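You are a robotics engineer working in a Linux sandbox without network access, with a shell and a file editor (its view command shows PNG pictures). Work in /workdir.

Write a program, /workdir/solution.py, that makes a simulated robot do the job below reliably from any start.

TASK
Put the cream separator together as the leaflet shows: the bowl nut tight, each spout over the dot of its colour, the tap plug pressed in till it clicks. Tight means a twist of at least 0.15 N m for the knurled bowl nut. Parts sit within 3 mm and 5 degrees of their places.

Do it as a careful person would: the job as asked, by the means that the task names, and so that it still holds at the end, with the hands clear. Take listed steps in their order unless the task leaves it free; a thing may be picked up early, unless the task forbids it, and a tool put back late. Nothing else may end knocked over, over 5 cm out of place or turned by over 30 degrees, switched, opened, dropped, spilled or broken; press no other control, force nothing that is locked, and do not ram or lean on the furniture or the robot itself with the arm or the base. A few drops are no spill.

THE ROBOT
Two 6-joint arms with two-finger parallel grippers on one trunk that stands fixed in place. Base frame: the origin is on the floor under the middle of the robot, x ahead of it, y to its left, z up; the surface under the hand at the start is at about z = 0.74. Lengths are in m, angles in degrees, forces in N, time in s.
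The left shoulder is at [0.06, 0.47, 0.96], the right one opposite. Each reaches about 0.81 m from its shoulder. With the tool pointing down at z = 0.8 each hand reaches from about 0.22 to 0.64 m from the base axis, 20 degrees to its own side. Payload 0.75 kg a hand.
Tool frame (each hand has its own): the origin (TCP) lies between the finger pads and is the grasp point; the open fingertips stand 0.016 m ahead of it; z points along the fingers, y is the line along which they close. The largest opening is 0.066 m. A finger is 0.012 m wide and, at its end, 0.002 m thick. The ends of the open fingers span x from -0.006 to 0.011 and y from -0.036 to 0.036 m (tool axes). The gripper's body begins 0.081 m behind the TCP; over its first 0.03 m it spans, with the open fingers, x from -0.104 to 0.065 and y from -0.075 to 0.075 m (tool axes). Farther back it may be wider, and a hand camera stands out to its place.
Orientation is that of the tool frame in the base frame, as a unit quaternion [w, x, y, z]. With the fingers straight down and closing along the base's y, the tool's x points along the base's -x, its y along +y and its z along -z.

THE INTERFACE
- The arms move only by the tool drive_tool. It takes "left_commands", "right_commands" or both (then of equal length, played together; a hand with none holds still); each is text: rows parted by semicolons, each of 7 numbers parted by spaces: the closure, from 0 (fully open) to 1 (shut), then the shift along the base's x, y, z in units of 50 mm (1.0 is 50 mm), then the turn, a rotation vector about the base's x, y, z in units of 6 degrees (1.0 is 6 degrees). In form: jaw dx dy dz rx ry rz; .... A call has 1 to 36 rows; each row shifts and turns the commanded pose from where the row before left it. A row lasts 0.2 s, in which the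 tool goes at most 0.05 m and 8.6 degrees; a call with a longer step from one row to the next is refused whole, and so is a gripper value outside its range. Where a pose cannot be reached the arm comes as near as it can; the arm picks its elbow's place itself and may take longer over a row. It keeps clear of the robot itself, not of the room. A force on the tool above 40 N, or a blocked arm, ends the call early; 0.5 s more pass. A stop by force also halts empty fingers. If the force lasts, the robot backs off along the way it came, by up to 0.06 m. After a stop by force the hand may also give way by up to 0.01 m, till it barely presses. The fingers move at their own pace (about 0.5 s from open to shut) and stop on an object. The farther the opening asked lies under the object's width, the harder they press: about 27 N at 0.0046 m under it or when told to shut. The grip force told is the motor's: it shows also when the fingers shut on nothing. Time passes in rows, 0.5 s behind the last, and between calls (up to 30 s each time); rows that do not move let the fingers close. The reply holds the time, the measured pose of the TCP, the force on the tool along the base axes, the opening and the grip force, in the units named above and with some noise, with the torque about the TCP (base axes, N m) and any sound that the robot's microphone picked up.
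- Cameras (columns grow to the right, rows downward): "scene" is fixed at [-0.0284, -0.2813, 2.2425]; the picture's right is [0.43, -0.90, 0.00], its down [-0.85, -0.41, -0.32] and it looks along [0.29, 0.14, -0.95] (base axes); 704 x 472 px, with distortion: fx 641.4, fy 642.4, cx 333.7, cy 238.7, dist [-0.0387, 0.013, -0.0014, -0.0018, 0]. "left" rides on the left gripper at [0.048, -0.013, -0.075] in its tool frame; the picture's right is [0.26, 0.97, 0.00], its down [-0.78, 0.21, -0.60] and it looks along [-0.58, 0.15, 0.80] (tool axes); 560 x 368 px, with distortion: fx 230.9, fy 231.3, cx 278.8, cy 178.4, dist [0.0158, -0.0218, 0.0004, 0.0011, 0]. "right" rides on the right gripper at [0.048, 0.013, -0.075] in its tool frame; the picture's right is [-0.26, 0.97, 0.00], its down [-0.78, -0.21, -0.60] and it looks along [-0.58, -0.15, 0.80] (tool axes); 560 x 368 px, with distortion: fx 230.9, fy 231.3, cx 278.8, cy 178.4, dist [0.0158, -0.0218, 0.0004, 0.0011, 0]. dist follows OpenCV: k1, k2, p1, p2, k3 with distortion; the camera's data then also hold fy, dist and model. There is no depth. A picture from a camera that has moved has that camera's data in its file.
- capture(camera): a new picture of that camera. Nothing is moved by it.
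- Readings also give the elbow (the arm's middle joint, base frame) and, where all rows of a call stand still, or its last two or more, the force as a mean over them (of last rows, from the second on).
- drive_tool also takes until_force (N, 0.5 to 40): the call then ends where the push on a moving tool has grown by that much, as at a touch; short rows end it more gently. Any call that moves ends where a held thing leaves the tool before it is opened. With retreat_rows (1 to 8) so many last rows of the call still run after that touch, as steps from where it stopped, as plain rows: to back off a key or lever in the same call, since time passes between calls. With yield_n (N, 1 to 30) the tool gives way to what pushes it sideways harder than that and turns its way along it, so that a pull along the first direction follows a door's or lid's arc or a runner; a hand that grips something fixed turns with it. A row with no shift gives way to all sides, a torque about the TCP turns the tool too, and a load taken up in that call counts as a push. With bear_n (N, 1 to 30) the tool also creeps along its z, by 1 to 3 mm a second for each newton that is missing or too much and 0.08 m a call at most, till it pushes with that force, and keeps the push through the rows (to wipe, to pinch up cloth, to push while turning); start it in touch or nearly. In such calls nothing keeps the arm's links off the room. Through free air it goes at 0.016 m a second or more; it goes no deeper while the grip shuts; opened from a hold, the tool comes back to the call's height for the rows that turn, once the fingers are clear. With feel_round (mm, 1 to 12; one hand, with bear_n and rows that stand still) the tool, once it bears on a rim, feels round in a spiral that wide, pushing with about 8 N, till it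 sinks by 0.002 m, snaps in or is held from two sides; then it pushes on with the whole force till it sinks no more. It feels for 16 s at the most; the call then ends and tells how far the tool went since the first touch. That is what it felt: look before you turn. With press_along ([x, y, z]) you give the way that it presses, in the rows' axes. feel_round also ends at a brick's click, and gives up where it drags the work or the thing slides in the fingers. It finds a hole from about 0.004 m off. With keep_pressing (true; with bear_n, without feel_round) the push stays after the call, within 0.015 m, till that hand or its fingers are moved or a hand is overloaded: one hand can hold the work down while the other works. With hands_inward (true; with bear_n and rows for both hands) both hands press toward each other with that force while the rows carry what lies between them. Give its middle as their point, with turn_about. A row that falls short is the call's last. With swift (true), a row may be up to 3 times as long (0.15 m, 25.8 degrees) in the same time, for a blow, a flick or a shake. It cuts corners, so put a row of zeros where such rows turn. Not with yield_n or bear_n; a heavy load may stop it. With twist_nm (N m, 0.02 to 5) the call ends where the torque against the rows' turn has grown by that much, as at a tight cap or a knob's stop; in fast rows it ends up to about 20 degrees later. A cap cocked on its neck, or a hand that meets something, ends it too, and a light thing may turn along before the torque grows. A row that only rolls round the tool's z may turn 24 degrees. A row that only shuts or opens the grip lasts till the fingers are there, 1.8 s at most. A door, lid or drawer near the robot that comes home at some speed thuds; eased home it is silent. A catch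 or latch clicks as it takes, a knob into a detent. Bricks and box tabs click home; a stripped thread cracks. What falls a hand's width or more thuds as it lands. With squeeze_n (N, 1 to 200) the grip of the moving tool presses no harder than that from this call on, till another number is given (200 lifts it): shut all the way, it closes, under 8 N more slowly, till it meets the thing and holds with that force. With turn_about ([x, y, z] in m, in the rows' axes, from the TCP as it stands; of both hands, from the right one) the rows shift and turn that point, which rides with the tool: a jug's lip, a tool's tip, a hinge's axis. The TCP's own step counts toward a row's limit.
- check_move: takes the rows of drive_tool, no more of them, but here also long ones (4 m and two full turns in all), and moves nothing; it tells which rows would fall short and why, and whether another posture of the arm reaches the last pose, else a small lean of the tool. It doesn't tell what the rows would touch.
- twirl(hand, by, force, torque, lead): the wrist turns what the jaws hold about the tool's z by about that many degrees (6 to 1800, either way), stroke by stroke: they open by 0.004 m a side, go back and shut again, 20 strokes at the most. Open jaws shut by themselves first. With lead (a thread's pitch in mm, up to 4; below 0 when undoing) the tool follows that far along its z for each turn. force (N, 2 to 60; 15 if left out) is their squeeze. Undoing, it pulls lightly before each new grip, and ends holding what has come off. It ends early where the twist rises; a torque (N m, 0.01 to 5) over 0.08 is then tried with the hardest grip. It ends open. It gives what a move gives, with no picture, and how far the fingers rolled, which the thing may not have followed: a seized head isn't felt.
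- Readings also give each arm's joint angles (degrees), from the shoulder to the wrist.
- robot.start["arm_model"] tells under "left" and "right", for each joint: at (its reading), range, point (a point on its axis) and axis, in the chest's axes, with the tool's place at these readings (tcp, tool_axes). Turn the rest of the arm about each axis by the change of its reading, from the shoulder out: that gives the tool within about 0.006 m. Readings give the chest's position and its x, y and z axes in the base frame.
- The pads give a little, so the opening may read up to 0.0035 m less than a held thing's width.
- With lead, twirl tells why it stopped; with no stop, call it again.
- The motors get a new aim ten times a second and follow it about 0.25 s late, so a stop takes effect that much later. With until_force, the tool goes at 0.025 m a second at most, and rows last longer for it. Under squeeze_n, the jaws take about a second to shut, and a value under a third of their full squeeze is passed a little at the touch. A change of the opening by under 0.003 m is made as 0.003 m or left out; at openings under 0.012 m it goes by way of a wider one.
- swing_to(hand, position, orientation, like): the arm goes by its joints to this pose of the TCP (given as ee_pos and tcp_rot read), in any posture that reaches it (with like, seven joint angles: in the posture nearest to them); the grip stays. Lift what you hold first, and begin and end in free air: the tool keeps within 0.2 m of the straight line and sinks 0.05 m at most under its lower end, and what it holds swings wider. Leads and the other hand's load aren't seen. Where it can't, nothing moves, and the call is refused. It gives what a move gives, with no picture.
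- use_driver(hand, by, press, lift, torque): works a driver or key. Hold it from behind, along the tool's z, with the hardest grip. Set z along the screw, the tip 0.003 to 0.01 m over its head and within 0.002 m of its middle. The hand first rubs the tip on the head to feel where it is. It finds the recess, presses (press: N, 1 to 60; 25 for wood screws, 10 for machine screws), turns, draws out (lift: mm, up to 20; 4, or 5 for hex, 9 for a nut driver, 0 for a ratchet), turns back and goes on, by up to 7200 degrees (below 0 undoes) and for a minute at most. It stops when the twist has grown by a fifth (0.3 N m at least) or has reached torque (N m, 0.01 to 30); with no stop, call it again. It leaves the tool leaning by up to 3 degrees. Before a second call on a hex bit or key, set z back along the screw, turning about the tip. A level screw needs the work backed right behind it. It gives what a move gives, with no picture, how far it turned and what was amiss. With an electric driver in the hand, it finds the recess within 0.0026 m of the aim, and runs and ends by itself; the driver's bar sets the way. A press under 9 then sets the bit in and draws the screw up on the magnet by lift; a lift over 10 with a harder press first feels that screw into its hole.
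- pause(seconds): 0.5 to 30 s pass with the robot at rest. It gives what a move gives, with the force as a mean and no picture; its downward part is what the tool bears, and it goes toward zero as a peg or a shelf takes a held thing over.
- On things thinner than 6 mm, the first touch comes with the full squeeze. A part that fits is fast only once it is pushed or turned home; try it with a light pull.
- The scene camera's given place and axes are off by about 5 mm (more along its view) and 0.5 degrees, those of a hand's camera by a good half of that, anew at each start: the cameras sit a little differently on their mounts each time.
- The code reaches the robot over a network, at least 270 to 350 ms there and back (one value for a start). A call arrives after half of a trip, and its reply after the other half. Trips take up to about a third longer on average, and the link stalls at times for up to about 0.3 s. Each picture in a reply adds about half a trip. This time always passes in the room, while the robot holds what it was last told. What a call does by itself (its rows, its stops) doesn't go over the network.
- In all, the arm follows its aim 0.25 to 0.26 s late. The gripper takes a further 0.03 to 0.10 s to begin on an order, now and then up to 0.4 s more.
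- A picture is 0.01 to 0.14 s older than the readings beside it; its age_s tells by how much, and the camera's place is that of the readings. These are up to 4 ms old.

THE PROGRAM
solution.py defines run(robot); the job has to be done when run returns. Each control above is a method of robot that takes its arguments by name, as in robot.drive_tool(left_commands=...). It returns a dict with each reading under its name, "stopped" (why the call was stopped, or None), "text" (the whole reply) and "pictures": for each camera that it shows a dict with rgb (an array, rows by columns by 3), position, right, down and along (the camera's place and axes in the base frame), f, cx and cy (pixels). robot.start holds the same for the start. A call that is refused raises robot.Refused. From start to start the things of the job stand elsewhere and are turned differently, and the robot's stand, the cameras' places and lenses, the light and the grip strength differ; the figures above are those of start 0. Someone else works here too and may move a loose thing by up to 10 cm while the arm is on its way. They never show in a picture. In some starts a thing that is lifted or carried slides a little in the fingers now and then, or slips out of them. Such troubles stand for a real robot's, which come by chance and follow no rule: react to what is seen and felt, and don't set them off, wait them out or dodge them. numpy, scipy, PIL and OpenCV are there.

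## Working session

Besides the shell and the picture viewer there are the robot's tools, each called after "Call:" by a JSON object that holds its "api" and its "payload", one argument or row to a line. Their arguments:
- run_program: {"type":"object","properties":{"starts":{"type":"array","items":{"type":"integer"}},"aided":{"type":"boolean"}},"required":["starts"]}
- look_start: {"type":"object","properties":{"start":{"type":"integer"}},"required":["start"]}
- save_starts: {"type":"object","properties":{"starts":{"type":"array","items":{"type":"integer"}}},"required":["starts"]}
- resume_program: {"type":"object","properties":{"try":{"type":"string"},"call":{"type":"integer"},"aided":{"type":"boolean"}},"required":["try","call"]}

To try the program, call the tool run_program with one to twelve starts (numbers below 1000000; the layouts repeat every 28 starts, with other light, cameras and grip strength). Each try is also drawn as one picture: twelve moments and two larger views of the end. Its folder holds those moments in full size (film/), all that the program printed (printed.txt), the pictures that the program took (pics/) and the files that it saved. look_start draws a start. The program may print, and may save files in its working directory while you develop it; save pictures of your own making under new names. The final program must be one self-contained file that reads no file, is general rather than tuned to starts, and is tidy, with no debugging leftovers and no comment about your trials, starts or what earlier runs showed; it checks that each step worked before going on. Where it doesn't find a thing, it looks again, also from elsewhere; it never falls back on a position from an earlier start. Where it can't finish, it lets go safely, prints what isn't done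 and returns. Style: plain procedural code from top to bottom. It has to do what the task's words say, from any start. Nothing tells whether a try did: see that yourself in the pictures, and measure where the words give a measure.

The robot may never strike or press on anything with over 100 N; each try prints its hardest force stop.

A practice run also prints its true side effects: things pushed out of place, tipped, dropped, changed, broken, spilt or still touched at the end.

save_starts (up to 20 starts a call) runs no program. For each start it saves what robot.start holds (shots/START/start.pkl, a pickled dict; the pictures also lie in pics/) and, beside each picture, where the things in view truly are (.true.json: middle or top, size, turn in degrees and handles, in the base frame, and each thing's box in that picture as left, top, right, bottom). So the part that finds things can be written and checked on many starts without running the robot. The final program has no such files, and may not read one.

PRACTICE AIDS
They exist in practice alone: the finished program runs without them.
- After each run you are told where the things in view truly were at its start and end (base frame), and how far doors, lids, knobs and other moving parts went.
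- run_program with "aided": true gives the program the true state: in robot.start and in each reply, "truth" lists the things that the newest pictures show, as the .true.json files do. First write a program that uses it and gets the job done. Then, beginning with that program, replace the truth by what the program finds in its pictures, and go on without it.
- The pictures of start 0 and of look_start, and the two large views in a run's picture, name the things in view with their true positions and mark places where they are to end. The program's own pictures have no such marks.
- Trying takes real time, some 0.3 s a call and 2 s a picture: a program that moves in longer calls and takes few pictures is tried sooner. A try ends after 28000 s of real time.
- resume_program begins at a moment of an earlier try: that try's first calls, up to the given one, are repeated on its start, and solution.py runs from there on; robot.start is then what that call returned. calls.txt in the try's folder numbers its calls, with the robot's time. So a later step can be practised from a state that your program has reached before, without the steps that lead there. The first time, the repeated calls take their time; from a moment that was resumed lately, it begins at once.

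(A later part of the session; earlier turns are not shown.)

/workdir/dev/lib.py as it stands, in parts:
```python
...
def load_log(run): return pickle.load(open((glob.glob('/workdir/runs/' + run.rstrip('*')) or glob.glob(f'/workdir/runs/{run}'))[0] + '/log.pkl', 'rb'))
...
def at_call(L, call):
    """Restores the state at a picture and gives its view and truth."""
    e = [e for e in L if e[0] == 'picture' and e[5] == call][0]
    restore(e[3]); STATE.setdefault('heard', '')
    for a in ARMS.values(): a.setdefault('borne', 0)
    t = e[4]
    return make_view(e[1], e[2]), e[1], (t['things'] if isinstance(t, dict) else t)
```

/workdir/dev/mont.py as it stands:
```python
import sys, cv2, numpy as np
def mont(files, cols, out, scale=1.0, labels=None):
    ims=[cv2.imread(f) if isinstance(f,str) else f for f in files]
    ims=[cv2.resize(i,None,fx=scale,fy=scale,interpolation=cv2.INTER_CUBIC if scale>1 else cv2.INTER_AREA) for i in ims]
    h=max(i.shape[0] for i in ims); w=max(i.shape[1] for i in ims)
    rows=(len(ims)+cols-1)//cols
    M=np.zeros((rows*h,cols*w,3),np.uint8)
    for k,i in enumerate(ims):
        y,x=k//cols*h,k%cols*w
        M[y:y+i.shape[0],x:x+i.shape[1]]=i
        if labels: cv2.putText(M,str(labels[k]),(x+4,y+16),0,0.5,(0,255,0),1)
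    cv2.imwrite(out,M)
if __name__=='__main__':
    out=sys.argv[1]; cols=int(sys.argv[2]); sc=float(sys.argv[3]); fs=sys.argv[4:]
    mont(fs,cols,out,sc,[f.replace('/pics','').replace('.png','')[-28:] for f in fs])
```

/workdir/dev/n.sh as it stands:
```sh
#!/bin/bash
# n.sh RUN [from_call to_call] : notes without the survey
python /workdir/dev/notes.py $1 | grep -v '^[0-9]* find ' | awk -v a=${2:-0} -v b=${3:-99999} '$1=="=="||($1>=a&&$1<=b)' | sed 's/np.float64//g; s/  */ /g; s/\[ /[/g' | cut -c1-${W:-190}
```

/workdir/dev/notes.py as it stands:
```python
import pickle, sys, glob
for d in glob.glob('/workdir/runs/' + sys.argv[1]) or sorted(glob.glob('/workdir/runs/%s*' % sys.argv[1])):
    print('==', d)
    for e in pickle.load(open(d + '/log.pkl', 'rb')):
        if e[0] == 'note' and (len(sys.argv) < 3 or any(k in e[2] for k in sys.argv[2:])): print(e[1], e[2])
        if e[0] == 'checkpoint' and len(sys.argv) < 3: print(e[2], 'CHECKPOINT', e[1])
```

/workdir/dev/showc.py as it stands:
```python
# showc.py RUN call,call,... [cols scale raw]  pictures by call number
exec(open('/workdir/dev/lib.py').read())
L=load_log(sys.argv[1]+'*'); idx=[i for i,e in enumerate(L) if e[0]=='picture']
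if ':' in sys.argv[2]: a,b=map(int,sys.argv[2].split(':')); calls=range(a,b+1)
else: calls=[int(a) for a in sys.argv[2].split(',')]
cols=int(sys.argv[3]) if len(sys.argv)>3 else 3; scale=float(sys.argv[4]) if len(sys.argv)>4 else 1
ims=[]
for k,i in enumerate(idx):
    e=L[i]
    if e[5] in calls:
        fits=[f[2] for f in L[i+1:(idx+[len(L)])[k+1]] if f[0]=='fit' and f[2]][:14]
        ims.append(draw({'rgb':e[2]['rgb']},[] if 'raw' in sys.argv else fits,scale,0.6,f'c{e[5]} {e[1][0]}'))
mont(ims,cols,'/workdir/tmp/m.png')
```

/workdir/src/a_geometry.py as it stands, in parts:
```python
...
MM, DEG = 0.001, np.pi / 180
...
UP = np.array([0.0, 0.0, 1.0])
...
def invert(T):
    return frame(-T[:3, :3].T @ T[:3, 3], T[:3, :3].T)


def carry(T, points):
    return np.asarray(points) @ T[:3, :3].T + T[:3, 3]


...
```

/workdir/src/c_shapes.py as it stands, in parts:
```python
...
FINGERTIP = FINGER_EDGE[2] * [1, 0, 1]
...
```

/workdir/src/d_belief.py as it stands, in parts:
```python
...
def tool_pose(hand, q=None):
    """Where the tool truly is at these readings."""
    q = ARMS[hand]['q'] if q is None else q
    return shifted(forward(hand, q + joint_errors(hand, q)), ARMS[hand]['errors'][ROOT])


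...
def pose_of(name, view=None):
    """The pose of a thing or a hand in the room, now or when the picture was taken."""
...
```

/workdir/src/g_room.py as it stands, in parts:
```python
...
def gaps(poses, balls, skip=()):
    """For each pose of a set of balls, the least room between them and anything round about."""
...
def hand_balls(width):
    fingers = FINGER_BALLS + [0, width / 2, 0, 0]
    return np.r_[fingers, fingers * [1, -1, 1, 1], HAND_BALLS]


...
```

Call:
{"api": "run_program", "payload": {
  "starts": [85,86,87,90,93,95,98,99,100,102,103,104],
  "aided": false
}}

```text
start 85: the program ran to its end; ended at 270 s after 113 calls; force stops 0; side effects: none; picture: runs/033_start85/film.png
truly, at the start (base frame, m): bowl base middle [0.53, 0.053, 0.783], turned 146.0 degrees; sealing ring middle [0.256, 0.296, 0.76], turned -84.0 degrees; cone disc middle [0.265, 0.206, 0.772], turned -84.0 degrees; cone disc middle [0.274, 0.117, 0.772], turned -84.0 degrees; cone disc middle [0.284, 0.027, 0.772], turned -84.0 degrees; cone disc middle [0.345, 0.305, 0.772], turned -84.0 degrees; cone disc middle [0.354, 0.216, 0.772], turned -84.0 degrees; cone disc middle [0.364, 0.126, 0.772], turned -84.0 degrees; brass top disc middle [0.373, 0.037, 0.777], turned -84.0 degrees; bowl hood middle [0.48, 0.248, 0.773], turned 88.0 degrees; skim milk spout middle [0.396, -0.235, 0.769], turned 70.0 degrees; cream spout middle [0.253, -0.447, 0.761], turned -93.0 degrees; float chamber middle [0.602, -0.242, 0.763], turned -67.0 degrees; milk float middle [0.559, 0.395, 0.753], turned 74.0 degrees; milk tank middle [0.589, -0.454, 0.78], turned -92.0 degrees; knurled bowl nut middle [0.583, 0.31, 0.746], turned 8.0 degrees
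truly, at the end (base frame, m): bowl base middle [0.405, -0.1, 0.871], turned 101.0 degrees; sealing ring middle [0.419, -0.092, 0.839], turned 70.0 degrees; cone disc middle [0.265, 0.206, 0.772], turned -84.0 degrees; cone disc middle [0.274, 0.117, 0.772], turned -84.0 degrees; cone disc middle [0.284, 0.027, 0.772], turned -84.0 degrees; cone disc middle [0.345, 0.305, 0.772], turned -84.0 degrees; cone disc middle [0.354, 0.216, 0.772], turned -84.0 degrees; cone disc middle [0.364, 0.126, 0.772], turned -84.0 degrees; brass top disc middle [0.373, 0.037, 0.777], turned -84.0 degrees; bowl hood middle [0.48, 0.248, 0.773], turned 88.0 degrees; skim milk spout middle [0.396, -0.235, 0.769], turned 70.0 degrees; cream spout middle [0.253, -0.447, 0.761], turned -93.0 degrees; float chamber middle [0.602, -0.242, 0.763], turned -67.0 degrees; milk float middle [0.559, 0.395, 0.753], turned 74.0 degrees; milk tank middle [0.589, -0.454, 0.78], turned -92.0 degrees; knurled bowl nut middle [0.583, 0.31, 0.746], turned 8.0 degrees
fit_part ring stopped in row 5 (left hand): the held thing left the tool; the commanded pose is now the measured one
fit_part ring no hand can bring it home
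fit_part ring no hand can bring it home
fit_part ring no hand can bring it home
fit_part ring no hand can bring it home
fit_part ring no hand can bring it home
fit_part ring no hand can bring it home
fit_part ring no hand can bring it home
Stopped: no hand can bring it home. Not done: fit the ring, fit the disc 1, fit the disc 2, fit the disc 3, fit the disc 4, fit the disc 5, fit the disc 6, fit the top disc, fit the hood, fit the nut, tighten the nut, bring the plug within reach, fit the blue spout, set the spouts over their dots, fit the yellow spout, fit the chamber, fit the float, fit the tank, fit the plug, press in the plug.

start 86: the program ran to its end; ended at 1403 s after 615 calls; force stops 0; side effects: none; picture: runs/033_start86/film.png
truly, at the start (base frame, m): bowl base middle [0.6, 0.119, 0.783], turned -73.0 degrees; sealing ring middle [0.286, 0.348, 0.76], turned -83.0 degrees; cone disc middle [0.298, 0.259, 0.772], turned -83.0 degrees; cone disc middle [0.309, 0.17, 0.772], turned -83.0 degrees; cone disc middle [0.32, 0.08, 0.772], turned -83.0 degrees; cone disc middle [0.376, 0.359, 0.772], turned -83.0 degrees; cone disc middle [0.387, 0.27, 0.772], turned -83.0 degrees; cone disc middle [0.398, 0.181, 0.772], turned -83.0 degrees; brass top disc middle [0.41, 0.092, 0.777], turned -83.0 degrees; bowl hood middle [0.553, 0.427, 0.773], turned -7.0 degrees; skim milk spout middle [0.353, -0.213, 0.769], turned -18.0 degrees; cream spout middle [0.289, -0.394, 0.761], turned -91.0 degrees; float chamber middle [0.692, -0.189, 0.763], turned 146.0 degrees; milk float middle [0.407, 0.471, 0.753], turned -121.0 degrees; milk tank middle [0.557, -0.503, 0.78], turned 143.0 degrees; tap plug middle [0.521, -0.257, 0.75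], turned -72.0 degrees
truly, at the end (base frame, m): skim milk spout middle [0.437, -0.023, 0.858], turned 125.0 degrees; cream spout middle [0.437, -0.076, 0.9], turned -125.0 degrees; float chamber middle [0.456, -0.049, 0.936], turned 168.0 degrees; milk tank middle [0.455, -0.049, 0.991], turned -108.0 degrees; tap plug middle [0.455, -0.049, 1.004], turned -144.0 degrees; draining board middle [0.348, 0.22, 0.763], turned -83.0 degrees

start 87: the program ran to its end; ended at 1451 s after 627 calls; force stops 0; side effects: none; picture: runs/033_start87/film.png
truly, at the start (base frame, m): bowl base middle [0.504, 0.04, 0.783], turned 14.0 degrees; sealing ring middle [0.304, 0.325, 0.76], turned -92.0 degrees; cone disc middle [0.301, 0.235, 0.772], turned -92.0 degrees; cone disc middle [0.297, 0.146, 0.772], turned -92.0 degrees; cone disc middle [0.294, 0.056, 0.772], turned -92.0 degrees; cone disc middle [0.394, 0.322, 0.772], turned -92.0 degrees; cone disc middle [0.391, 0.232, 0.772], turned -92.0 degrees; cone disc middle [0.387, 0.142, 0.772], turned -92.0 degrees; brass top disc middle [0.384, 0.052, 0.777], turned -92.0 degrees; bowl hood middle [0.516, 0.172, 0.773], turned -8.0 degrees; skim milk spout middle [0.331, -0.268, 0.769], turned -15.0 degrees; cream spout middle [0.273, -0.475, 0.761], turned -113.0 degrees; float chamber middle [0.576, -0.302, 0.763], turned -47.0 degrees; milk float middle [0.519, 0.269, 0.753], turned 5.0 degrees; milk tank middle [0.513, -0.475, 0.78], turned 2.0 degrees; knurled bowl nut middle [0.469, 0.368, 0.746], turned 89.0 degrees
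truly, at the end (base frame, m): skim milk spout middle [0.386, -0.074, 0.858], turned 125.0 degrees; cream spout middle [0.386, -0.126, 0.9], turned -126.0 degrees; float chamber middle [0.405, -0.101, 0.936], turned -26.0 degrees; milk tank middle [0.404, -0.101, 0.991], turned 112.0 degrees; tap plug middle [0.404, -0.101, 1.004], turned -160.0 degrees; draining board middle [0.342, 0.187, 0.763], turned -92.0 degrees; separator crank middle [0.53, -0.162, 0.792], turned to 0.0 degrees (shut 0.0, open 360.0); leaflet middle [0.715, 0.272, 0.873], turned -89.0 degrees
truly, parts that move: separator crank turns from 0 (shut) to 360 (open) degrees: 0 at the start, 0 to 0 on the way, 0 at the end

start 90: the program ran to its end; ended at 1456 s after 628 calls; force stops 0; side effects: none; picture: runs/033_start90/film.png
truly, at the start (base frame, m): bowl base middle [0.5, 0.087, 0.783], turned 22.0 degrees; sealing ring middle [0.282, 0.358, 0.76], turned -90.0 degrees; cone disc middle [0.283, 0.268, 0.772], turned -90.0 degrees; cone disc middle [0.284, 0.178, 0.772], turned -90.0 degrees; cone disc middle [0.284, 0.088, 0.772], turned -90.0 degrees; cone disc middle [0.372, 0.359, 0.772], turned -90.0 degrees; cone disc middle [0.373, 0.269, 0.772], turned -90.0 degrees; cone disc middle [0.374, 0.179, 0.772], turned -90.0 degrees; brass top disc middle [0.374, 0.089, 0.777], turned -90.0 degrees; bowl hood middle [0.562, 0.235, 0.773], turned -83.0 degrees; skim milk spout middle [0.356, -0.206, 0.769], turned 5.0 degrees; cream spout middle [0.279, -0.408, 0.761], turned -76.0 degrees; float chamber middle [0.625, -0.203, 0.763], turned 1.0 degrees; milk float middle [0.453, 0.506, 0.753], turned -143.0 degrees; milk tank middle [0.529, -0.426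, 0.78], turned -69.0 degrees; knurled bowl nut middle [0.488, 0.221, 0.746], turned 2.0 degrees
truly, at the end (base frame, m): skim milk spout middle [0.386, -0.024, 0.858], turned 125.0 degrees; cream spout middle [0.386, -0.076, 0.9], turned -126.0 degrees; float chamber middle [0.404, -0.051, 0.936], turned 12.0 degrees; milk tank middle [0.404, -0.052, 0.991], turned -83.0 degrees; tap plug middle [0.404, -0.052, 1.004], turned -111.0 degrees; draining board middle [0.328, 0.224, 0.763], turned -90.0 degrees
truly, parts that move: separator crank turns from 0 (shut) to 360 (open) degrees: 0 at the start, 0 to 0 on the way, 0 at the end
fit_part chamber a part is no longer where it was

start 93: the program ran to its end; ended at 1497 s after 656 calls; force stops 0; side effects: none; picture: runs/033_start93/film.png
truly, at the start (base frame, m): bowl base middle [0.556, 0.08, 0.783], turned 172.0 degrees; sealing ring middle [0.341, 0.416, 0.76], turned -110.0 degrees; cone disc middle [0.311, 0.332, 0.772], turned -110.0 degrees; cone disc middle [0.281, 0.247, 0.772], turned -110.0 degrees; cone disc middle [0.251, 0.162, 0.772], turned -110.0 degrees; cone disc middle [0.426, 0.386, 0.772], turned -110.0 degrees; cone disc middle [0.396, 0.301, 0.772], turned -110.0 degrees; cone disc middle [0.366, 0.217, 0.772], turned -110.0 degrees; brass top disc middle [0.335, 0.132, 0.777], turned -110.0 degrees; bowl hood middle [0.538, 0.191, 0.773], turned 85.0 degrees; skim milk spout middle [0.362, -0.223, 0.769], turned -2.0 degrees; cream spout middle [0.292, -0.363, 0.761], turned 3.0 degrees; float chamber middle [0.664, -0.255, 0.763], turned 167.0 degrees; milk float middle [0.557, 0.418, 0.753], turned 165.0 degrees; milk tank middle [0.52,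 -0.501, 0.78], turned 92.0 degrees; knurled bowl nut middle [0.573, 0.323, 0.746], turned 117.0 degrees
truly, at the end (base frame, m): skim milk spout middle [0.387, -0.024, 0.858], turned 126.0 degrees; cream spout middle [0.387, -0.078, 0.9], turned -124.0 degrees; float chamber middle [0.406, -0.052, 0.936], turned -156.0 degrees; milk tank middle [0.406, -0.053, 0.991], turned -159.0 degrees; tap plug middle [0.406, -0.053, 1.004], turned 73.0 degrees; draining board middle [0.339, 0.274, 0.763], turned -110.0 degrees; separator crank middle [0.53, -0.112, 0.792], turned to 0.0 degrees (shut 0.0, open 360.0)
truly, parts that move: separator crank turns from 0 (shut) to 360 (open) degrees: 0 at the start, 0 to 0 on the way, 0 at the end
fit_part ring it does not sit right

start 95: the program ran to its end; ended at 1606 s after 669 calls; force stops 0; side effects: none; picture: runs/033_start95/film.png
truly, at the start (base frame, m): bowl base middle [0.482, 0.056, 0.783], turned 35.0 degrees; sealing ring middle [0.265, 0.351, 0.76], turned -97.0 degrees; cone disc middle [0.254, 0.261, 0.772], turned -97.0 degrees; cone disc middle [0.242, 0.172, 0.772], turned -97.0 degrees; cone disc middle [0.231, 0.083, 0.772], turned -97.0 degrees; cone disc middle [0.354, 0.339, 0.772], turned -97.0 degrees; cone disc middle [0.343, 0.25, 0.772], turned -97.0 degrees; cone disc middle [0.332, 0.161, 0.772], turned -97.0 degrees; brass top disc middle [0.32, 0.071, 0.777], turned -97.0 degrees; bowl hood middle [0.515, 0.449, 0.773], turned -6.0 degrees; skim milk spout middle [0.344, -0.279, 0.769], turned -19.0 degrees; cream spout middle [0.285, -0.48, 0.761], turned -122.0 degrees; float chamber middle [0.611, -0.258, 0.763], turned 177.0 degrees; milk float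 middle [0.493, 0.218, 0.753], turned -33.0 degrees; milk tank middle [0.531, -0.486, 0.78], turned -16.0 degrees; knurled bowl nut middle [0.592, 0.085, 0.746], turned -70.0 degrees
truly, at the end (base frame, m): skim milk spout middle [0.386, -0.075, 0.858], turned 126.0 degrees; cream spout middle [0.386, -0.127, 0.9], turned -124.0 degrees; float chamber middle [0.404, -0.101, 0.936], turned -88.0 degrees; milk tank middle [0.404, -0.102, 0.991], turned 94.0 degrees; tap plug middle [0.404, -0.102, 1.004], turned -122.0 degrees; draining board middle [0.293, 0.211, 0.763], turned -97.0 degrees; separator crank middle [0.53, -0.162, 0.792], turned to 0.0 degrees (shut 0.0, open 360.0)
truly, parts that move: separator crank turns from 0 (shut) to 360 (open) degrees: 0 at the start, 0 to 0 on the way, 0 at the end
fit_part chamber a part is no longer where it was

start 98: the program ran to its end; ended at 1691 s after 741 calls; force stops 0; side effects: none; picture: runs/033_start98/film.png
truly, at the start (base frame, m): bowl base middle [0.567, 0.137, 0.783], turned 114.0 degrees; sealing ring middle [0.242, 0.404, 0.76], turned -78.0 degrees; cone disc middle [0.26, 0.316, 0.772], turned -78.0 degrees; cone disc middle [0.279, 0.227, 0.772], turned -78.0 degrees; cone disc middle [0.297, 0.139, 0.772], turned -78.0 degrees; cone disc middle [0.33, 0.422, 0.772], turned -78.0 degrees; cone disc middle [0.348, 0.334, 0.772], turned -78.0 degrees; cone disc middle [0.367, 0.246, 0.772], turned -78.0 degrees; brass top disc middle [0.385, 0.158, 0.777], turned -78.0 degrees; bowl hood middle [0.581, 0.294, 0.773], turned -95.0 degrees; skim milk spout middle [0.331, -0.168, 0.769], turned -15.0 degrees; cream spout middle [0.297, -0.371, 0.761], turned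 -79.0 degrees; float chamber middle [0.615, -0.17, 0.763], turned 119.0 degrees; milk float middle [0.555, 0.42, 0.753], turned -29.0 degrees; milk tank middle [0.5, -0.429, 0.78], turned 60.0 degrees; knurled bowl nut middle [0.337, 0.507, 0.746], turned -152.0 degrees
truly, at the end (base frame, m): skim milk spout middle [0.385, 0.026, 0.858], turned 127.0 degrees; cream spout middle [0.383, -0.025, 0.9], turned -129.0 degrees; float chamber middle [0.403, 0.001, 0.936], turned 114.0 degrees; milk tank middle [0.402, 0.001, 0.991], turned -152.0 degrees; tap plug middle [0.402, 0.001, 1.004], turned -89.0 degrees; draining board middle [0.314, 0.281, 0.763], turned -78.0 degrees
fit_part float it does not go in

start 99: the program ran to its end; ended at 1714 s after 710 calls; force stops 0; side effects: none; picture: runs/033_start99/film.png
truly, at the start (base frame, m): bowl base middle [0.481, 0.046, 0.783], turned -74.0 degrees; sealing ring middle [0.233, 0.32, 0.76], turned -87.0 degrees; cone disc middle [0.238, 0.231, 0.772], turned -87.0 degrees; cone disc middle [0.243, 0.141, 0.772], turned -87.0 degrees; cone disc middle [0.248, 0.051, 0.772], turned -87.0 degrees; cone disc middle [0.323, 0.325, 0.772], turned -87.0 degrees; cone disc middle [0.328, 0.235, 0.772], turned -87.0 degrees; cone disc middle [0.333, 0.146, 0.772], turned -87.0 degrees; brass top disc middle [0.338, 0.056, 0.777], turned -87.0 degrees; bowl hood middle [0.5, 0.159, 0.773], turned -123.0 degrees; skim milk spout middle [0.281, -0.268, 0.769], turned -15.0 degrees; cream spout middle [0.244, -0.449, 0.761], turned -86.0 degrees; float chamber middle [0.519, -0.292, 0.763], turned -112.0 degrees; milk float middle [0.449, 0.315, 0.753], turned -32.0 degrees; milk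 tank middle [0.443, -0.482, 0.78], turned -179.0 degrees; knurled bowl nut middle [0.454, 0.246, 0.746], turned 62.0 degrees
truly, at the end (base frame, m): skim milk spout middle [0.337, -0.073, 0.858], turned 125.0 degrees; cream spout middle [0.336, -0.124, 0.9], turned -127.0 degrees; float chamber middle [0.355, -0.099, 0.936], turned -57.0 degrees; milk tank middle [0.355, -0.1, 0.991], turned -60.0 degrees; tap plug middle [0.355, -0.1, 1.004], turned 73.0 degrees; separator crank middle [0.48, -0.162, 0.792], turned to 0.0 degrees (shut 0.0, open 360.0); draining board middle [0.286, 0.188, 0.763], turned -87.0 degrees; dairy jug middle [0.724, -0.599, 0.825], turned -65.0 degrees; leaflet middle [0.686, 0.233, 0.873], turned -87.0 degrees
truly, parts that move: separator crank turns from 0 (shut) to 360 (open) degrees: 0 at the start, 0 to 0 on the way, 0 at the end
fit_part ring it does not sit right
fit_part tank it does not show in the hand
fit_part plug stopped in row 8 (right hand): the held thing left the tool; the commanded pose is now the measured one

start 100: the program ran to its end; ended at 1588 s after 681 calls; force stops 1, the hardest at 40 N; side effects: sep frame crank was changed; picture: runs/033_start100/film.png
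truly, at the start (base frame, m): bowl base middle [0.556, 0.093, 0.783], turned -103.0 degrees; sealing ring middle [0.286, 0.377, 0.76], turned -86.0 degrees; cone disc middle [0.292, 0.288, 0.772], turned -86.0 degrees; cone disc middle [0.298, 0.198, 0.772], turned -86.0 degrees; cone disc middle [0.304, 0.108, 0.772], turned -86.0 degrees; cone disc middle [0.376, 0.383, 0.772], turned -86.0 degrees; cone disc middle [0.382, 0.294, 0.772], turned -86.0 degrees; cone disc middle [0.388, 0.204, 0.772], turned -86.0 degrees; brass top disc middle [0.394, 0.114, 0.777], turned -86.0 degrees; bowl hood middle [0.511, 0.38, 0.773], turned -109.0 degrees; skim milk spout middle [0.381, -0.218, 0.769], turned -15.0 degrees; cream spout middle [0.417, -0.415, 0.761], turned -97.0 degrees; float chamber middle [0.572, -0.251, 0.763], turned -22.0 degrees; milk float middle [0.512, 0.243, 0.753], turned 54.0 degrees; milk tank middle [0.62, -0.517, 0.78], turned 158.0 degrees; knurled bowl nut middle [0.616, 0.244, 0.746], turned 136.0 degrees
truly, at the end (base frame, m): skim milk spout middle [0.437, -0.024, 0.858], turned 125.0 degrees; cream spout middle [0.437, -0.075, 0.9], turned -126.0 degrees; float chamber middle [0.455, -0.048, 0.936], turned -2.0 degrees; milk tank middle [0.455, -0.048, 0.991], turned -147.0 degrees; tap plug middle [0.455, -0.048, 1.004], turned 126.0 degrees; draining board middle [0.34, 0.245, 0.763], turned -87.0 degrees
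fit_part plug stopped in row 5 (right hand): the force on the tool passed its limit at 40 N (the readings are from after the stop); the commanded pose is now the measured one

start 102: the program ran to its end; ended at 1608 s after 735 calls; force stops 0; side effects: none; picture: runs/033_start102/film.png
truly, at the start (base frame, m): bowl base middle [0.492, 0.259, 0.783], turned -97.0 degrees; sealing ring middle [0.305, 0.52, 0.76], turned -90.0 degrees; cone disc middle [0.305, 0.43, 0.772], turned -90.0 degrees; cone disc middle [0.305, 0.34, 0.772], turned -90.0 degrees; cone disc middle [0.305, 0.25, 0.772], turned -90.0 degrees; cone disc middle [0.395, 0.52, 0.772], turned -90.0 degrees; cone disc middle [0.395, 0.43, 0.772], turned -90.0 degrees; cone disc middle [0.395, 0.34, 0.772], turned -90.0 degrees; brass top disc middle [0.395, 0.25, 0.777], turned -90.0 degrees; bowl hood middle [0.489, 0.377, 0.773], turned 3.0 degrees; skim milk spout middle [0.303, -0.097, 0.769], turned -6.0 degrees; cream spout middle [0.326, -0.323, 0.761], turned -92.0 degrees; float chamber middle [0.565, -0.087, 0.763], turned -99.0 degrees; milk float middle [0.438, 0.616, 0.753], turned -168.0 degrees; milk tank middle [0.538, -0.281, 0.78], turned -119.0 degrees; knurled bowl nut middle [0.601, 0.215, 0.746], turned -93.0 degrees
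truly, at the end (base frame, m): skim milk spout middle [0.387, 0.126, 0.858], turned 127.0 degrees; cream spout middle [0.389, 0.073, 0.9], turned -124.0 degrees; float chamber middle [0.407, 0.1, 0.936], turned -95.0 degrees; milk tank middle [0.407, 0.1, 0.991], turned -18.0 degrees; tap plug middle [0.407, 0.1, 1.004], turned -44.0 degrees; draining board middle [0.351, 0.385, 0.763], turned -90.0 degrees; leaflet middle [0.743, 0.445, 0.873], turned -88.0 degrees
fit_part ring it does not go in

start 103: the program ran to its end; ended at 1477 s after 677 calls; force stops 0; side effects: none; picture: runs/033_start103/film.png
truly, at the start (base frame, m): bowl base middle [0.496, 0.097, 0.783], turned 10.0 degrees; sealing ring middle [0.27, 0.364, 0.76], turned -92.0 degrees; cone disc middle [0.266, 0.274, 0.772], turned -92.0 degrees; cone disc middle [0.262, 0.184, 0.772], turned -92.0 degrees; cone disc middle [0.259, 0.094, 0.772], turned -92.0 degrees; cone disc middle [0.36, 0.361, 0.772], turned -92.0 degrees; cone disc middle [0.356, 0.271, 0.772], turned -92.0 degrees; cone disc middle [0.352, 0.181, 0.772], turned -92.0 degrees; brass top disc middle [0.349, 0.091, 0.777], turned -92.0 degrees; bowl hood middle [0.48, 0.277, 0.773], turned 177.0 degrees; skim milk spout middle [0.322, -0.204, 0.769], turned 177.0 degrees; cream spout middle [0.283, -0.388, 0.761], turned -92.0 degrees; float chamber middle [0.548, -0.258, 0.763], turned 142.0 degrees; milk float middle [0.523, 0.374, 0.753], turned 18.0 degrees; milk tank middle [0.492, -0.473, 0.78], turned -142.0 degrees; knurled bowl nut middle [0.306, 0.48, 0.746], turned 164.0 degrees
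truly, at the end (base frame, m): skim milk spout middle [0.387, -0.023, 0.858], turned 125.0 degrees; cream spout middle [0.386, -0.075, 0.9], turned -126.0 degrees; float chamber middle [0.404, -0.049, 0.936], turned -179.0 degrees; milk tank middle [0.403, -0.049, 0.991], turned -159.0 degrees; tap plug middle [0.403, -0.049, 1.004], turned -92.0 degrees; draining board middle [0.308, 0.228, 0.763], turned -92.0 degrees; leaflet middle [0.719, 0.316, 0.873], turned -96.0 degrees
fit_part hood a part is no longer where it was

start 104: the program ran to its end; ended at 1375 s after 614 calls; force stops 0; side effects: none; picture: runs/033_start104/film.png
truly, at the start (base frame, m): bowl base middle [0.585, 0.178, 0.783], turned 96.0 degrees; sealing ring middle [0.333, 0.454, 0.76], turned -95.0 degrees; cone disc middle [0.325, 0.364, 0.772], turned -95.0 degrees; cone disc middle [0.316, 0.274, 0.772], turned -95.0 degrees; cone disc middle [0.308, 0.185, 0.772], turned -95.0 degrees; cone disc middle [0.423, 0.445, 0.772], turned -95.0 degrees; cone disc middle [0.414, 0.355, 0.772], turned -95.0 degrees; cone disc middle [0.406, 0.266, 0.772], turned -95.0 degrees; brass top disc middle [0.397, 0.176, 0.777], turned -95.0 degrees; bowl hood middle [0.53, 0.304, 0.773], turned 114.0 degrees; skim milk spout middle [0.381, -0.168, 0.769], turned -15.0 degrees; cream spout middle [0.411, -0.376, 0.761], turned -93.0 degrees; float chamber middle [0.615, -0.21, 0.763], turned 144.0 degrees; milk float middle [0.548, 0.404, 0.753], turned -93.0 degrees; milk tank middle [0.594, -0.428, 0.78], turned -32.0 degrees; knurled bowl nut middle [0.611, 0.449, 0.746], turned 121.0 degrees
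truly, at the end (base frame, m): skim milk spout middle [0.437, 0.026, 0.858], turned 125.0 degrees; cream spout middle [0.438, -0.026, 0.9], turned -125.0 degrees; float chamber middle [0.456, 0.001, 0.936], turned -177.0 degrees; milk tank middle [0.457, 0.001, 0.991], turned -50.0 degrees; tap plug middle [0.457, 0.001, 1.004], turned 178.0 degrees; draining board middle [0.365, 0.315, 0.763], turned -96.0 degrees
truly, parts that move: separator crank turns from 0 (shut) to 360 (open) degrees: 0 at the start, 0 to 0 on the way, 0 at the end
fit_part hood a part is no longer where it was
```

```bash
cd /workdir; cp -r src tmp/src_v033; W=200 dev/n.sh 033_start85 48 85 | head -n 40;  W=200 dev/n.sh 033_start100 | grep -n -i "plug\|TROUBLE\|relay\|draw\|closed.*width [12][0-9]" | tail -n 42 | cut -c1-190
```

```text
== /workdir/runs/033_start85
48 inspect r base 0.74 [0.73] [0.3 0.2 0.2 0. ]
48 DONE fit_part base
48 CHECKPOINT fit_part base
48 plan ring left 45 5.03
50 take look ring 0.82 [2.4 0.6 0.1 0.3 -0.1 -0. ]
52 take look ring 0.83 [0.1 0.2 -0.1 0.1 -0.1 0. ]
54 closed [-0.3 -0.1 -0.7] after [0. 0. -0.3] width 3.80 32.80
56 sight ring 0.83 moved [0.1 -0.4 -2.9 6.1 0. -1.2] [None, None] w 4.00
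59 sight ring 0.84 moved [-0.1 0.1 -0. -0.4 -0.2 -0.2] [None, None] w 3.80
60 watch r ring 0.71 [0.72, 0.75] [0.5 97.4 0.4 0. ] [1.2 96.6 0.3 0. ]
62 TROUBLE fit_part ('ring',) stopped in row 5 (left hand): the held thing left the tool; the commanded pose is now the measured one 
68 post left 6 8
70 inspect l ring 0.72 [0.64, 0.72] [1.4 -3.3 0.6 0. ]
71 inspect r ring 0.78 [0.68, 0.74] [1.4 -4.1 0.1 0. ]
71 TROUBLE fit_part ('ring',) no hand can bring it home 
76 inspect l ring 0.74 [0.64, 0.71] [1.5 -3.1 0.6 0. ]
77 inspect r ring 0.77 [0.67, 0.72] [0.8 -4.7 0.5 0. ]
77 TROUBLE fit_part ('ring',) no hand can bring it home 
82 inspect l ring 0.75 [0.65, 0.71] [1.5 -3.2 0.6 0. ]
83 inspect r ring 0.78 [0.68, 0.74] [1.9 -3.8 0.2 0. ]
83 TROUBLE fit_part ('ring',) no hand can bring it home 
5:26 plug score 0.83 [562.5 -132.5 753.5] [-0.7 -0.7 -0. ]
11:32 closed [-0.3 -0.9 0.1] after [-0.3 0.7 0.1] width 15.30 28.00
185:289 closed [0.3 -0.6 -0.6] after [-1.6 -0. -1.3] width 26.00 28.10
223:448 DONE lay_out_plug
224:448 CHECKPOINT lay_out_plug 
299:536 closed [-0.4 0.3 -0.7] after [-0.8 0.5 -0.9] width 12.50 28.10
336:586 plan plug right 60 3.15
337:589 plug ways [0.46, 0.5, 0.43, 0.93, 0.94, 0.55, 0.5, 0.38, 0.21, 0.35]
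338:589 take look plug 0.82 [-0.7 -2.5 0.2 0.3 -0.4 -1.1]
339:591 plug ways [0.46, 0.44, 0.51, 0.49, 0.92, 0.63, 0.44, 0.39, 0.23, 0.46]
340:591 take look plug 0.80 [-0.6 -0.1 -0.5 0.4 -0.4 0.1]
342:594 closed [0.8 -0.6 -0. ] after [-1. -1.6 -0.8] width 22.70 27.50
343:594 draw out [34.6 -20. 0. ] 7.00
344:602 TROUBLE fit_part ('plug',) stopped in row 5 (right hand): the force on the tool passed its limit at 40 N (the readings are from after the stop); the commanded pose is now the measure
345:606 put back plug 1 2.94
347:614 relay plug right -80 0 2.85 ((1.0354712715808594), 'r', 50) [249.6 -104.6 746.3]
348:616 plug ways [0.33, 0.49, 0.38, 0.81, 0.88, 0.72, 0.38, 0.36, 0.36, 0.19]
349:616 take look plug 0.70 [2.2 2.9 -0.4 -2.2 2.3 -0.5]
350:618 plug ways [0.33, 0.31, 0.28, 0.68, 0.88, 0.61, 0.38, 0.33, 0.35, 0.18]
351:618 take look plug 0.70 [-0.2 -0.3 0.1 -0.1 0.1 -0.2]
353:621 closed [0.2 -0.4 -0.3] after [-0.5 -2. 0.4] width 22.50 26.70
354:621 draw out [-30. -52. 0.] 7.00
355:625 sight plug 0.76 moved [-0.4 -0.6 -0.4 0.9 -0.5 0.4] [0.55, None, None, None, None, None] w 22.50
356:625 put back plug 1 0.94
357:632 plan plug right 50 1.04
358:634 plug ways [0.39, 0.41, 0.47, 0.94, 0.95, 0.68, 0.58, 0.47, 0.26, 0.23]
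359:634 take look plug 0.75 [-0.1 -0.9 0.4 0.2 0.1 0.1]
360:636 plug ways [0.29, 0.34, 0.48, 0.57, 0.98, 0.67, 0.54, 0.42, 0.34, 0.29]
361:636 take look plug 0.77 [-0.3 0.5 -0.4 0.7 0.4 -0.1]
363:639 closed [-0.7 0.3 -1.1] after [-1.2 -1. -0.2] width 22.70 26.10
364:641 sight plug 0.85 moved [-0.2 -0.7 -0.4 2.7 -0.2 1.6] [None, None, None, None, None, None] w 22.70
365:644 sight plug 0.82 moved [-0.1 0.2 0.2 -0.1 0.1 0.1] [None, None, None, None, None, 0.93] w 22.70
367:646 watch l plug 0.56 [None, None, None, None, None, 0.79] [1.7 85.1 0.7 0. ] [1.6 85.7 0.4 0. ]
369:650 sight plug 0.77 moved [0.1 0.1 -0.1 -0.1 0.2 0.1] [None, None, None, None, None, 0.81] w 23.40
370:651 watch l plug 0.52 [None, None, 0.9, None, None, 0.78] [1.1 16.8 0.4 0. ] [0.8 16.6 0.4 0. ]
373:654 sight plug 0.80 moved [0.8 -0. -0.9 0. 1.1 0. ] [None, None, None, None, None, 0.81] w 23.40
374:655 watch l plug 0.64 [None, None, None, None, None, 0.79] [0.2 7.2 1. 0. ] [0.8 7.2 0.6 0. ]
376:659 inspect l plug 0.74 [None, None, 0.9, None, None, 0.76] [0.6 0.1 2.2 0. ]
377:659 DONE fit_part plug
378:659 CHECKPOINT fit_part plug
388:673 DONE press_plug
389:673 CHECKPOINT press_plug 
```

```bash
cd /workdir && OMP_NUM_THREADS=1 python3 dev/showc.py 033_start85 56,59,60,63,64,70,71,77 3 1.2 | head; cp tmp/m.png tmp/m1.png;  OMP_NUM_THREADS=1 python3 dev/showc.py 033_start100 589,591,603,604,616,618 3 1.2 raw | head; sed -n 60,63p runs/033_start85/calls.txt
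```

```text
60 164.1 s capture
61 165.7 s drive_tool
62 167.9 s drive_tool
63 168.2 s capture
```

View /workdir/tmp/m1.png

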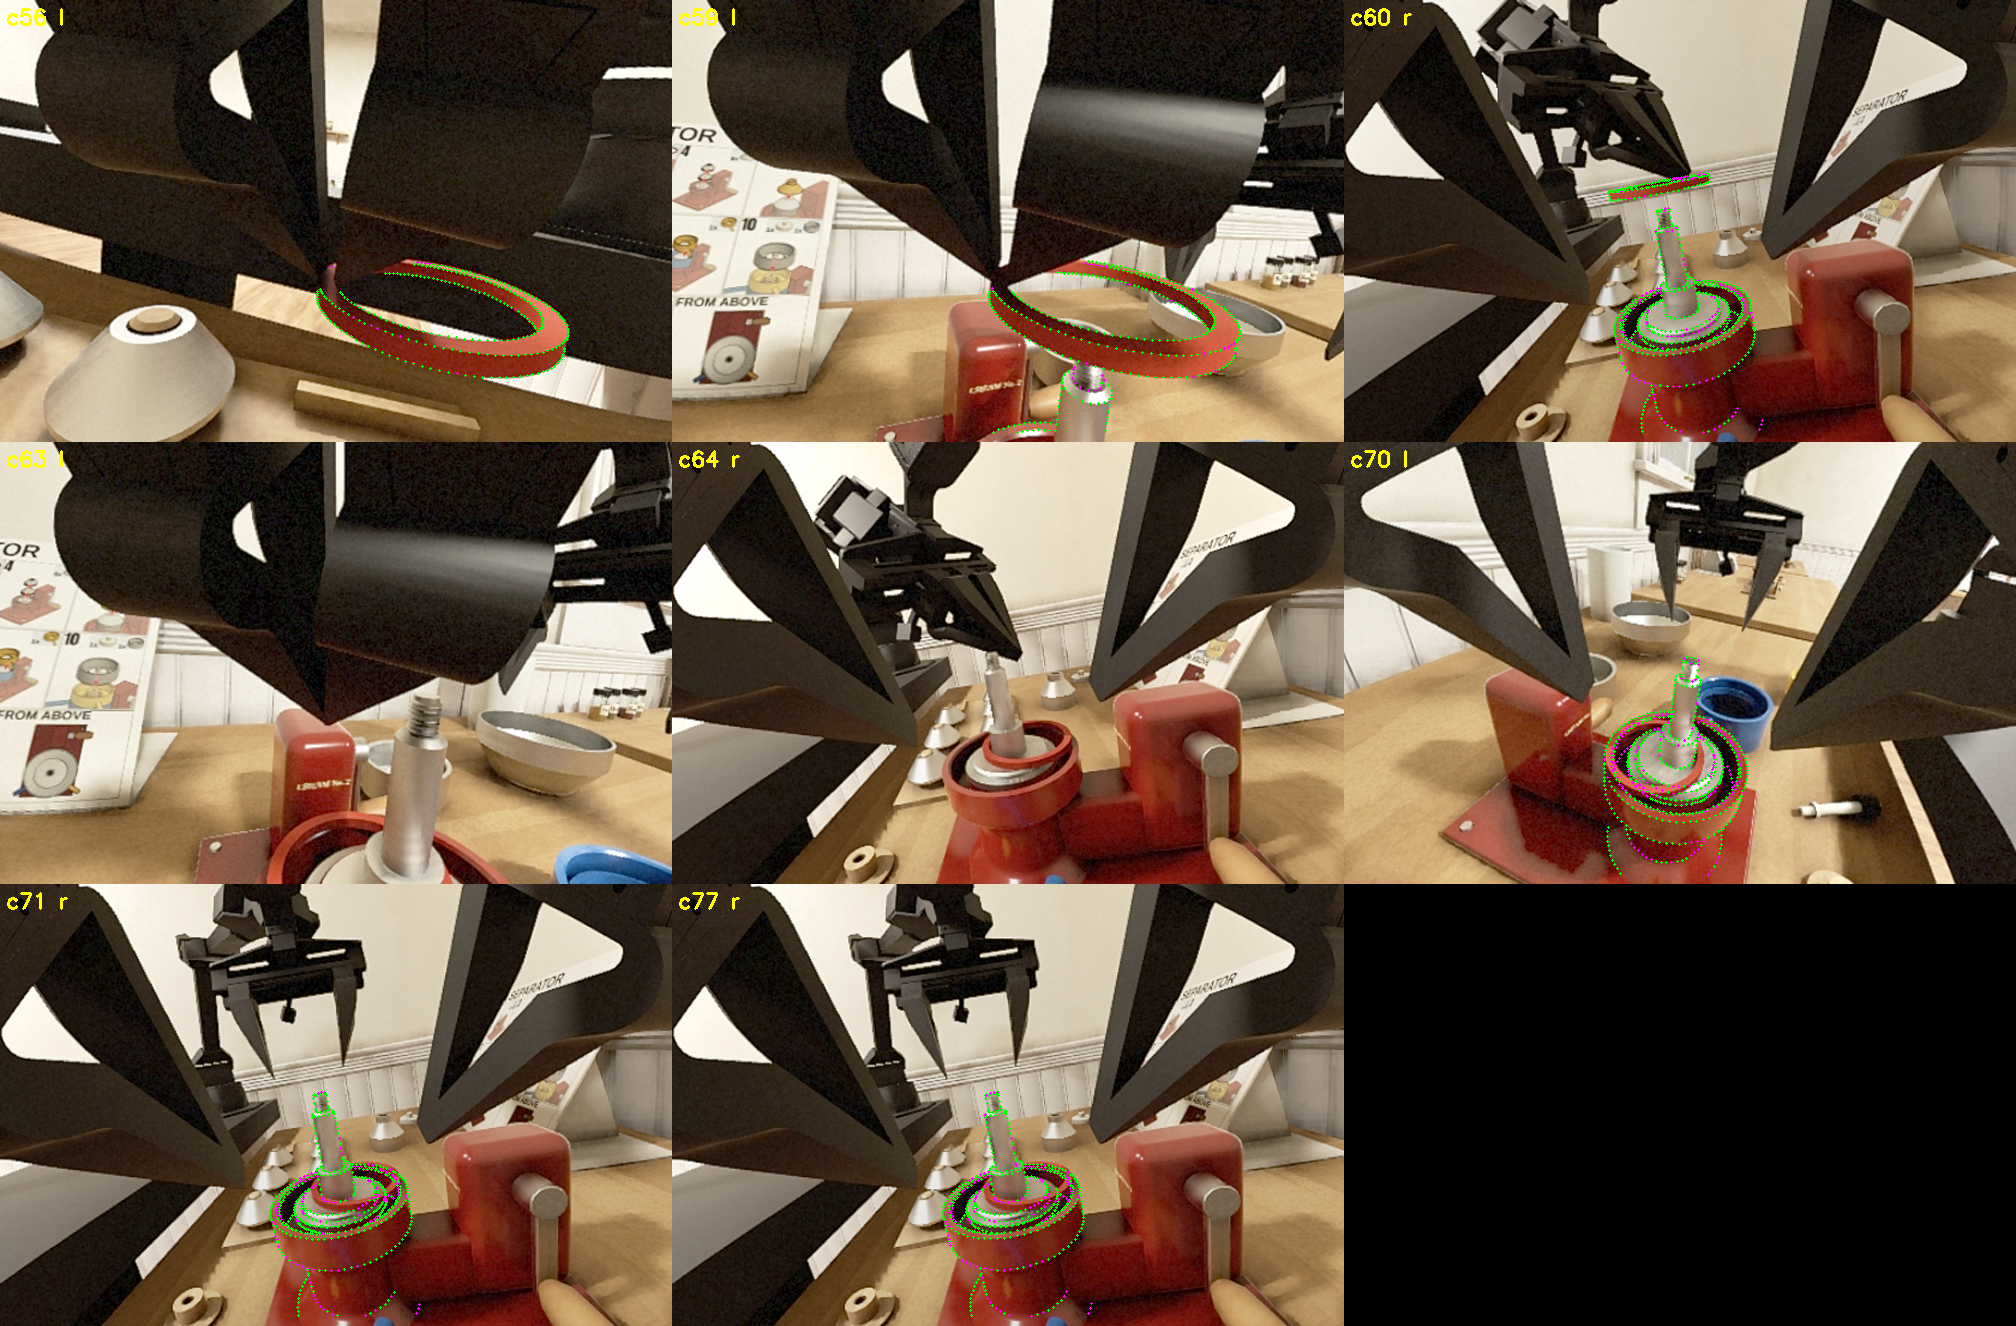

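View /workdir/tmp/m.png

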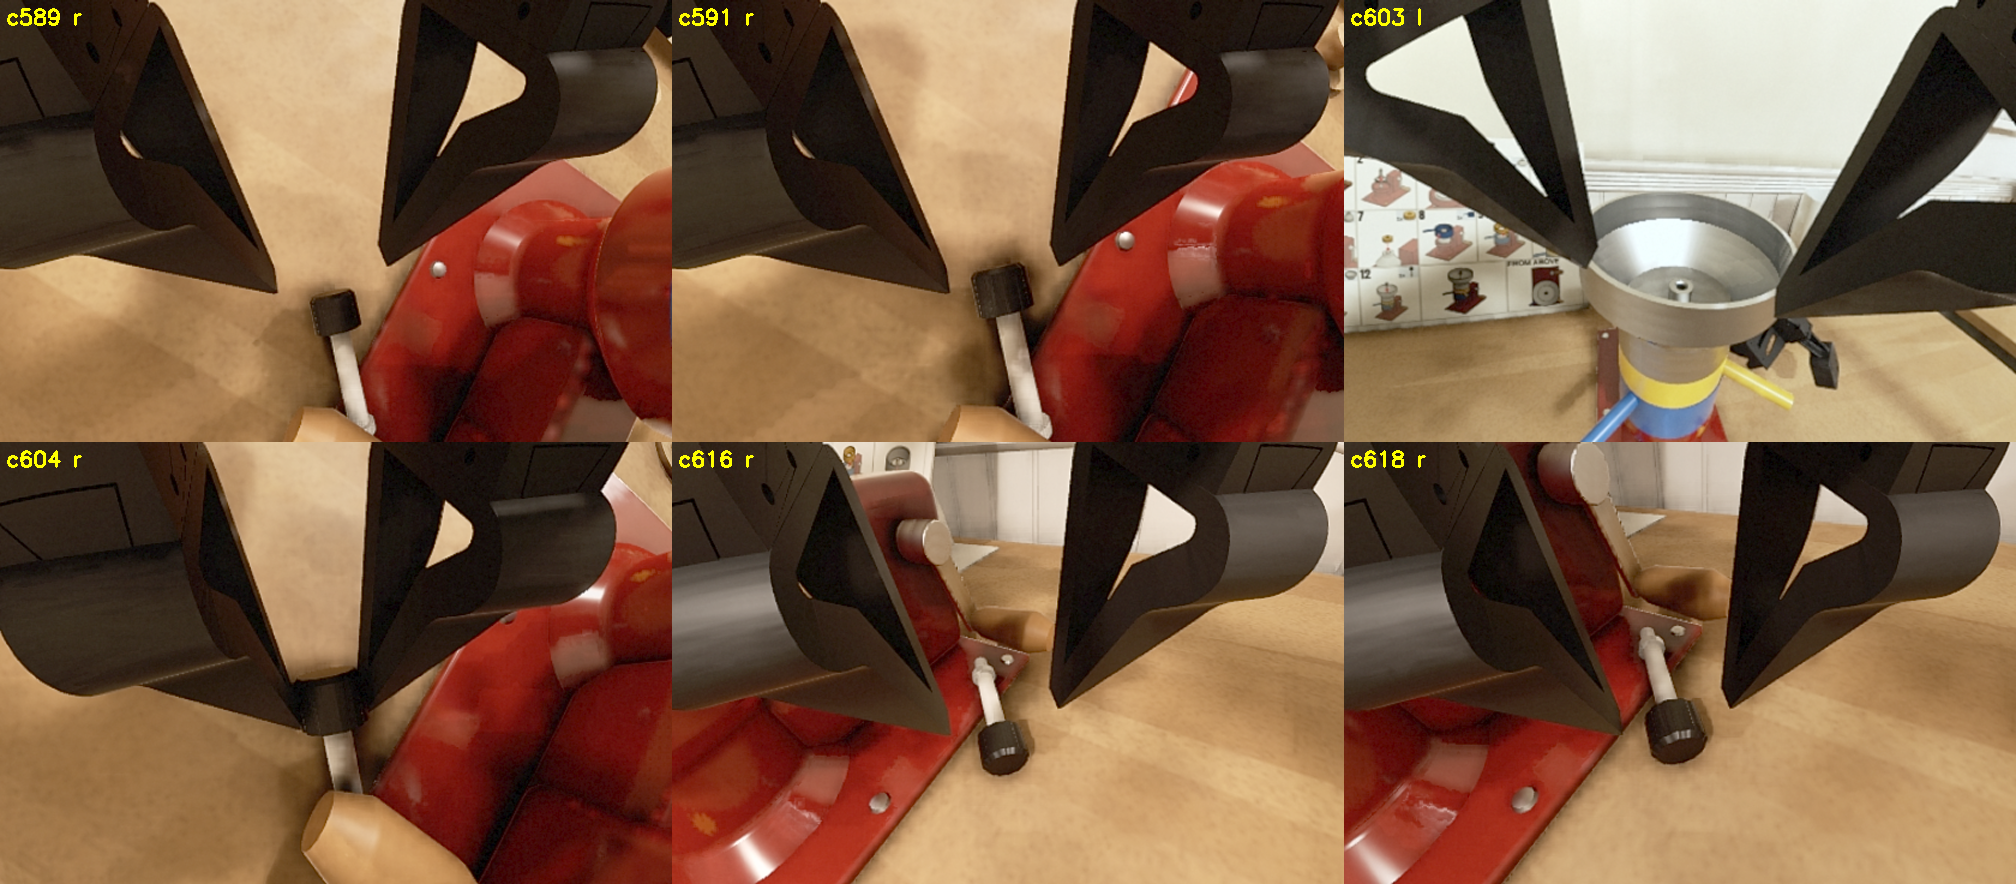

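```bash
cd /workdir && cat > dev/t77.py <<'E'
import sys; sys.path.insert(0,'/workdir/dev')
from lib import *
L = load_log('033_start100')
v, hand, _ = at_call(L, 591)
st = pose_of('stand')
print('stand', st[:3, 3], np.arctan2(st[1,0], st[0,0]) / DEG, 'plug', carry(invert(st), [carry(pose_of('plug'), z * MM * UP) for z in (0, 82)]) / MM)
for e in L:
    if e[0] == 'reply' and 591 <= e[1]['call'] <= 612:
        q = e[2]['right'][0]; T = tool_pose('right', q)
        b = hand_balls(e[1]['right_gripper_width'])
        g = np.array([gaps([T], b[i:i+1], ['plug'])[0] for i in range(len(b))])
        print(e[1]['call'], (carry(invert(st), carry(T, FINGERTIP)) / MM).round(1), e[1]['right_contact_force'], e[1]['right_gripper_width'], 'gap %.1f' % (g.min() / MM), (b[g.argmin()] / MM).round(), (carry(invert(st), carry(T, b[g.argmin(), :3])) / MM).round(), e[1]['stopped'] and 'STOP')
print(T[:3, :3].round(2))
E
OMP_NUM_THREADS=1 python3 dev/t77.py 2>&1 | cut -c1-200 | head -n 40; OMP_NUM_THREADS=1 python3 dev/showc.py 033_start100 2,4,6,589 2 1.8 raw
```

```text
stand [ 0.4564 -0.0469  0.74  ] 0.49892393084886316 plug [[ 131.1371  -57.0622   16.0044]
 [  71.6583 -113.2397   10.4954]]
592 [  83.4 -100.6    6.9] [-9.7, -4.6, 6.5] 0.0405 gap 3.0 [ 1. 21. 14.  2.] [  92. -121.    5.] None
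593 [ 85.  -99.7   7.8] [-5.0, -1.9, 4.8] 0.0232 gap 3.8 [  1. -13.  14.   2.] [ 71. -96.   6.] None
594 [ 85.2 -99.6   7.7] [-3.1, -1.7, 4.3] 0.0227 gap 3.7 [  1. -12.  14.   2.] [ 71. -96.   5.] None
595 [  83.4 -101.5    8.9] [11.6, 6.8, -11.5] 0.0225 gap 4.9 [  1. -12.  14.   2.] [ 69. -98.   7.] None
596 [  83.1 -101.4    9.2] [0.1, 0.1, -9.2] 0.0225 gap 5.3 [  1. -12.  14.   2.] [ 69. -98.   7.] None
597 [  83.8 -100.5   10. ] [2.6, 0.9, -9.6] 0.0225 gap 6.1 [  1. -12.  14.   2.] [ 70. -97.   8.] None
598 [  83.9 -100.3   10.6] [3.2, 0.9, -10.5] 0.0225 gap 6.7 [  1. -12.  14.   2.] [ 70. -97.   8.] None
599 [  84.2 -100.3   11.2] [2.3, -0.5, -11.8] 0.0225 gap 7.2 [  1. -12.  14.   2.] [ 70. -97.   9.] None
600 [  84.2 -100.    12.3] [13.5, 5.7, -14.3] 0.0225 gap 8.2 [  1. -12.  14.   2.] [ 70. -96.  10.] None
601 [ 113.9 -110.1   19.3] [-17.8, -2.3, 4.2] 0.0227 gap 10.8 [  8. -15.   3.   4.] [  97. -105.   30.] None
602 [ 112.7 -110.6   19.8] [4.2, 1.5, -1.3] 0.0225 gap 11.6 [  8. -15.   3.   4.] [  96. -105.   31.] STOP
605 [ 112.7 -110.8   19.7] [2.0, 1.2, 0.6] 0.0225 gap 11.6 [  8. -15.   3.   4.] [  96. -106.   30.] None
606 [ 112.7 -110.8   19.7] [1.3, 1.6, -0.3] 0.0225 gap 11.6 [  8. -15.   3.   4.] [  96. -106.   30.] None
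607 [  86.  -100.7   53.4] [13.0, 6.4, -5.6] 0.023 gap 19.6 [ 7. 13. 15.  2.] [  93. -112.   54.] None
609 [  85.6 -100.5   17.4] [-9.4, -5.9, 9.1] 0.0225 gap 13.3 [  1. -12.  14.   2.] [ 72. -97.  15.] None
610 [ 85.2 -99.9   7.5] [-11.3, -6.1, 9.9] 0.0225 gap 3.5 [  1. -12.  14.   2.] [ 71. -96.   5.] None
611 [ 85.2 -99.4   7.6] [4.3, 2.4, -1.8] 0.0225 gap 3.6 [  1. -12.  14.   2.] [ 71. -96.   5.] None
612 [ 85.3 -99.9   7.4] [-2.2, -1.0, -0.8] 0.0365 gap 3.3 [  1. -19.  14.   2.] [ 66. -91.   5.] None
[[ 0.59  0.69  0.42]
 [ 0.57 -0.72  0.39]
 [ 0.57  0.01 -0.82]]
```

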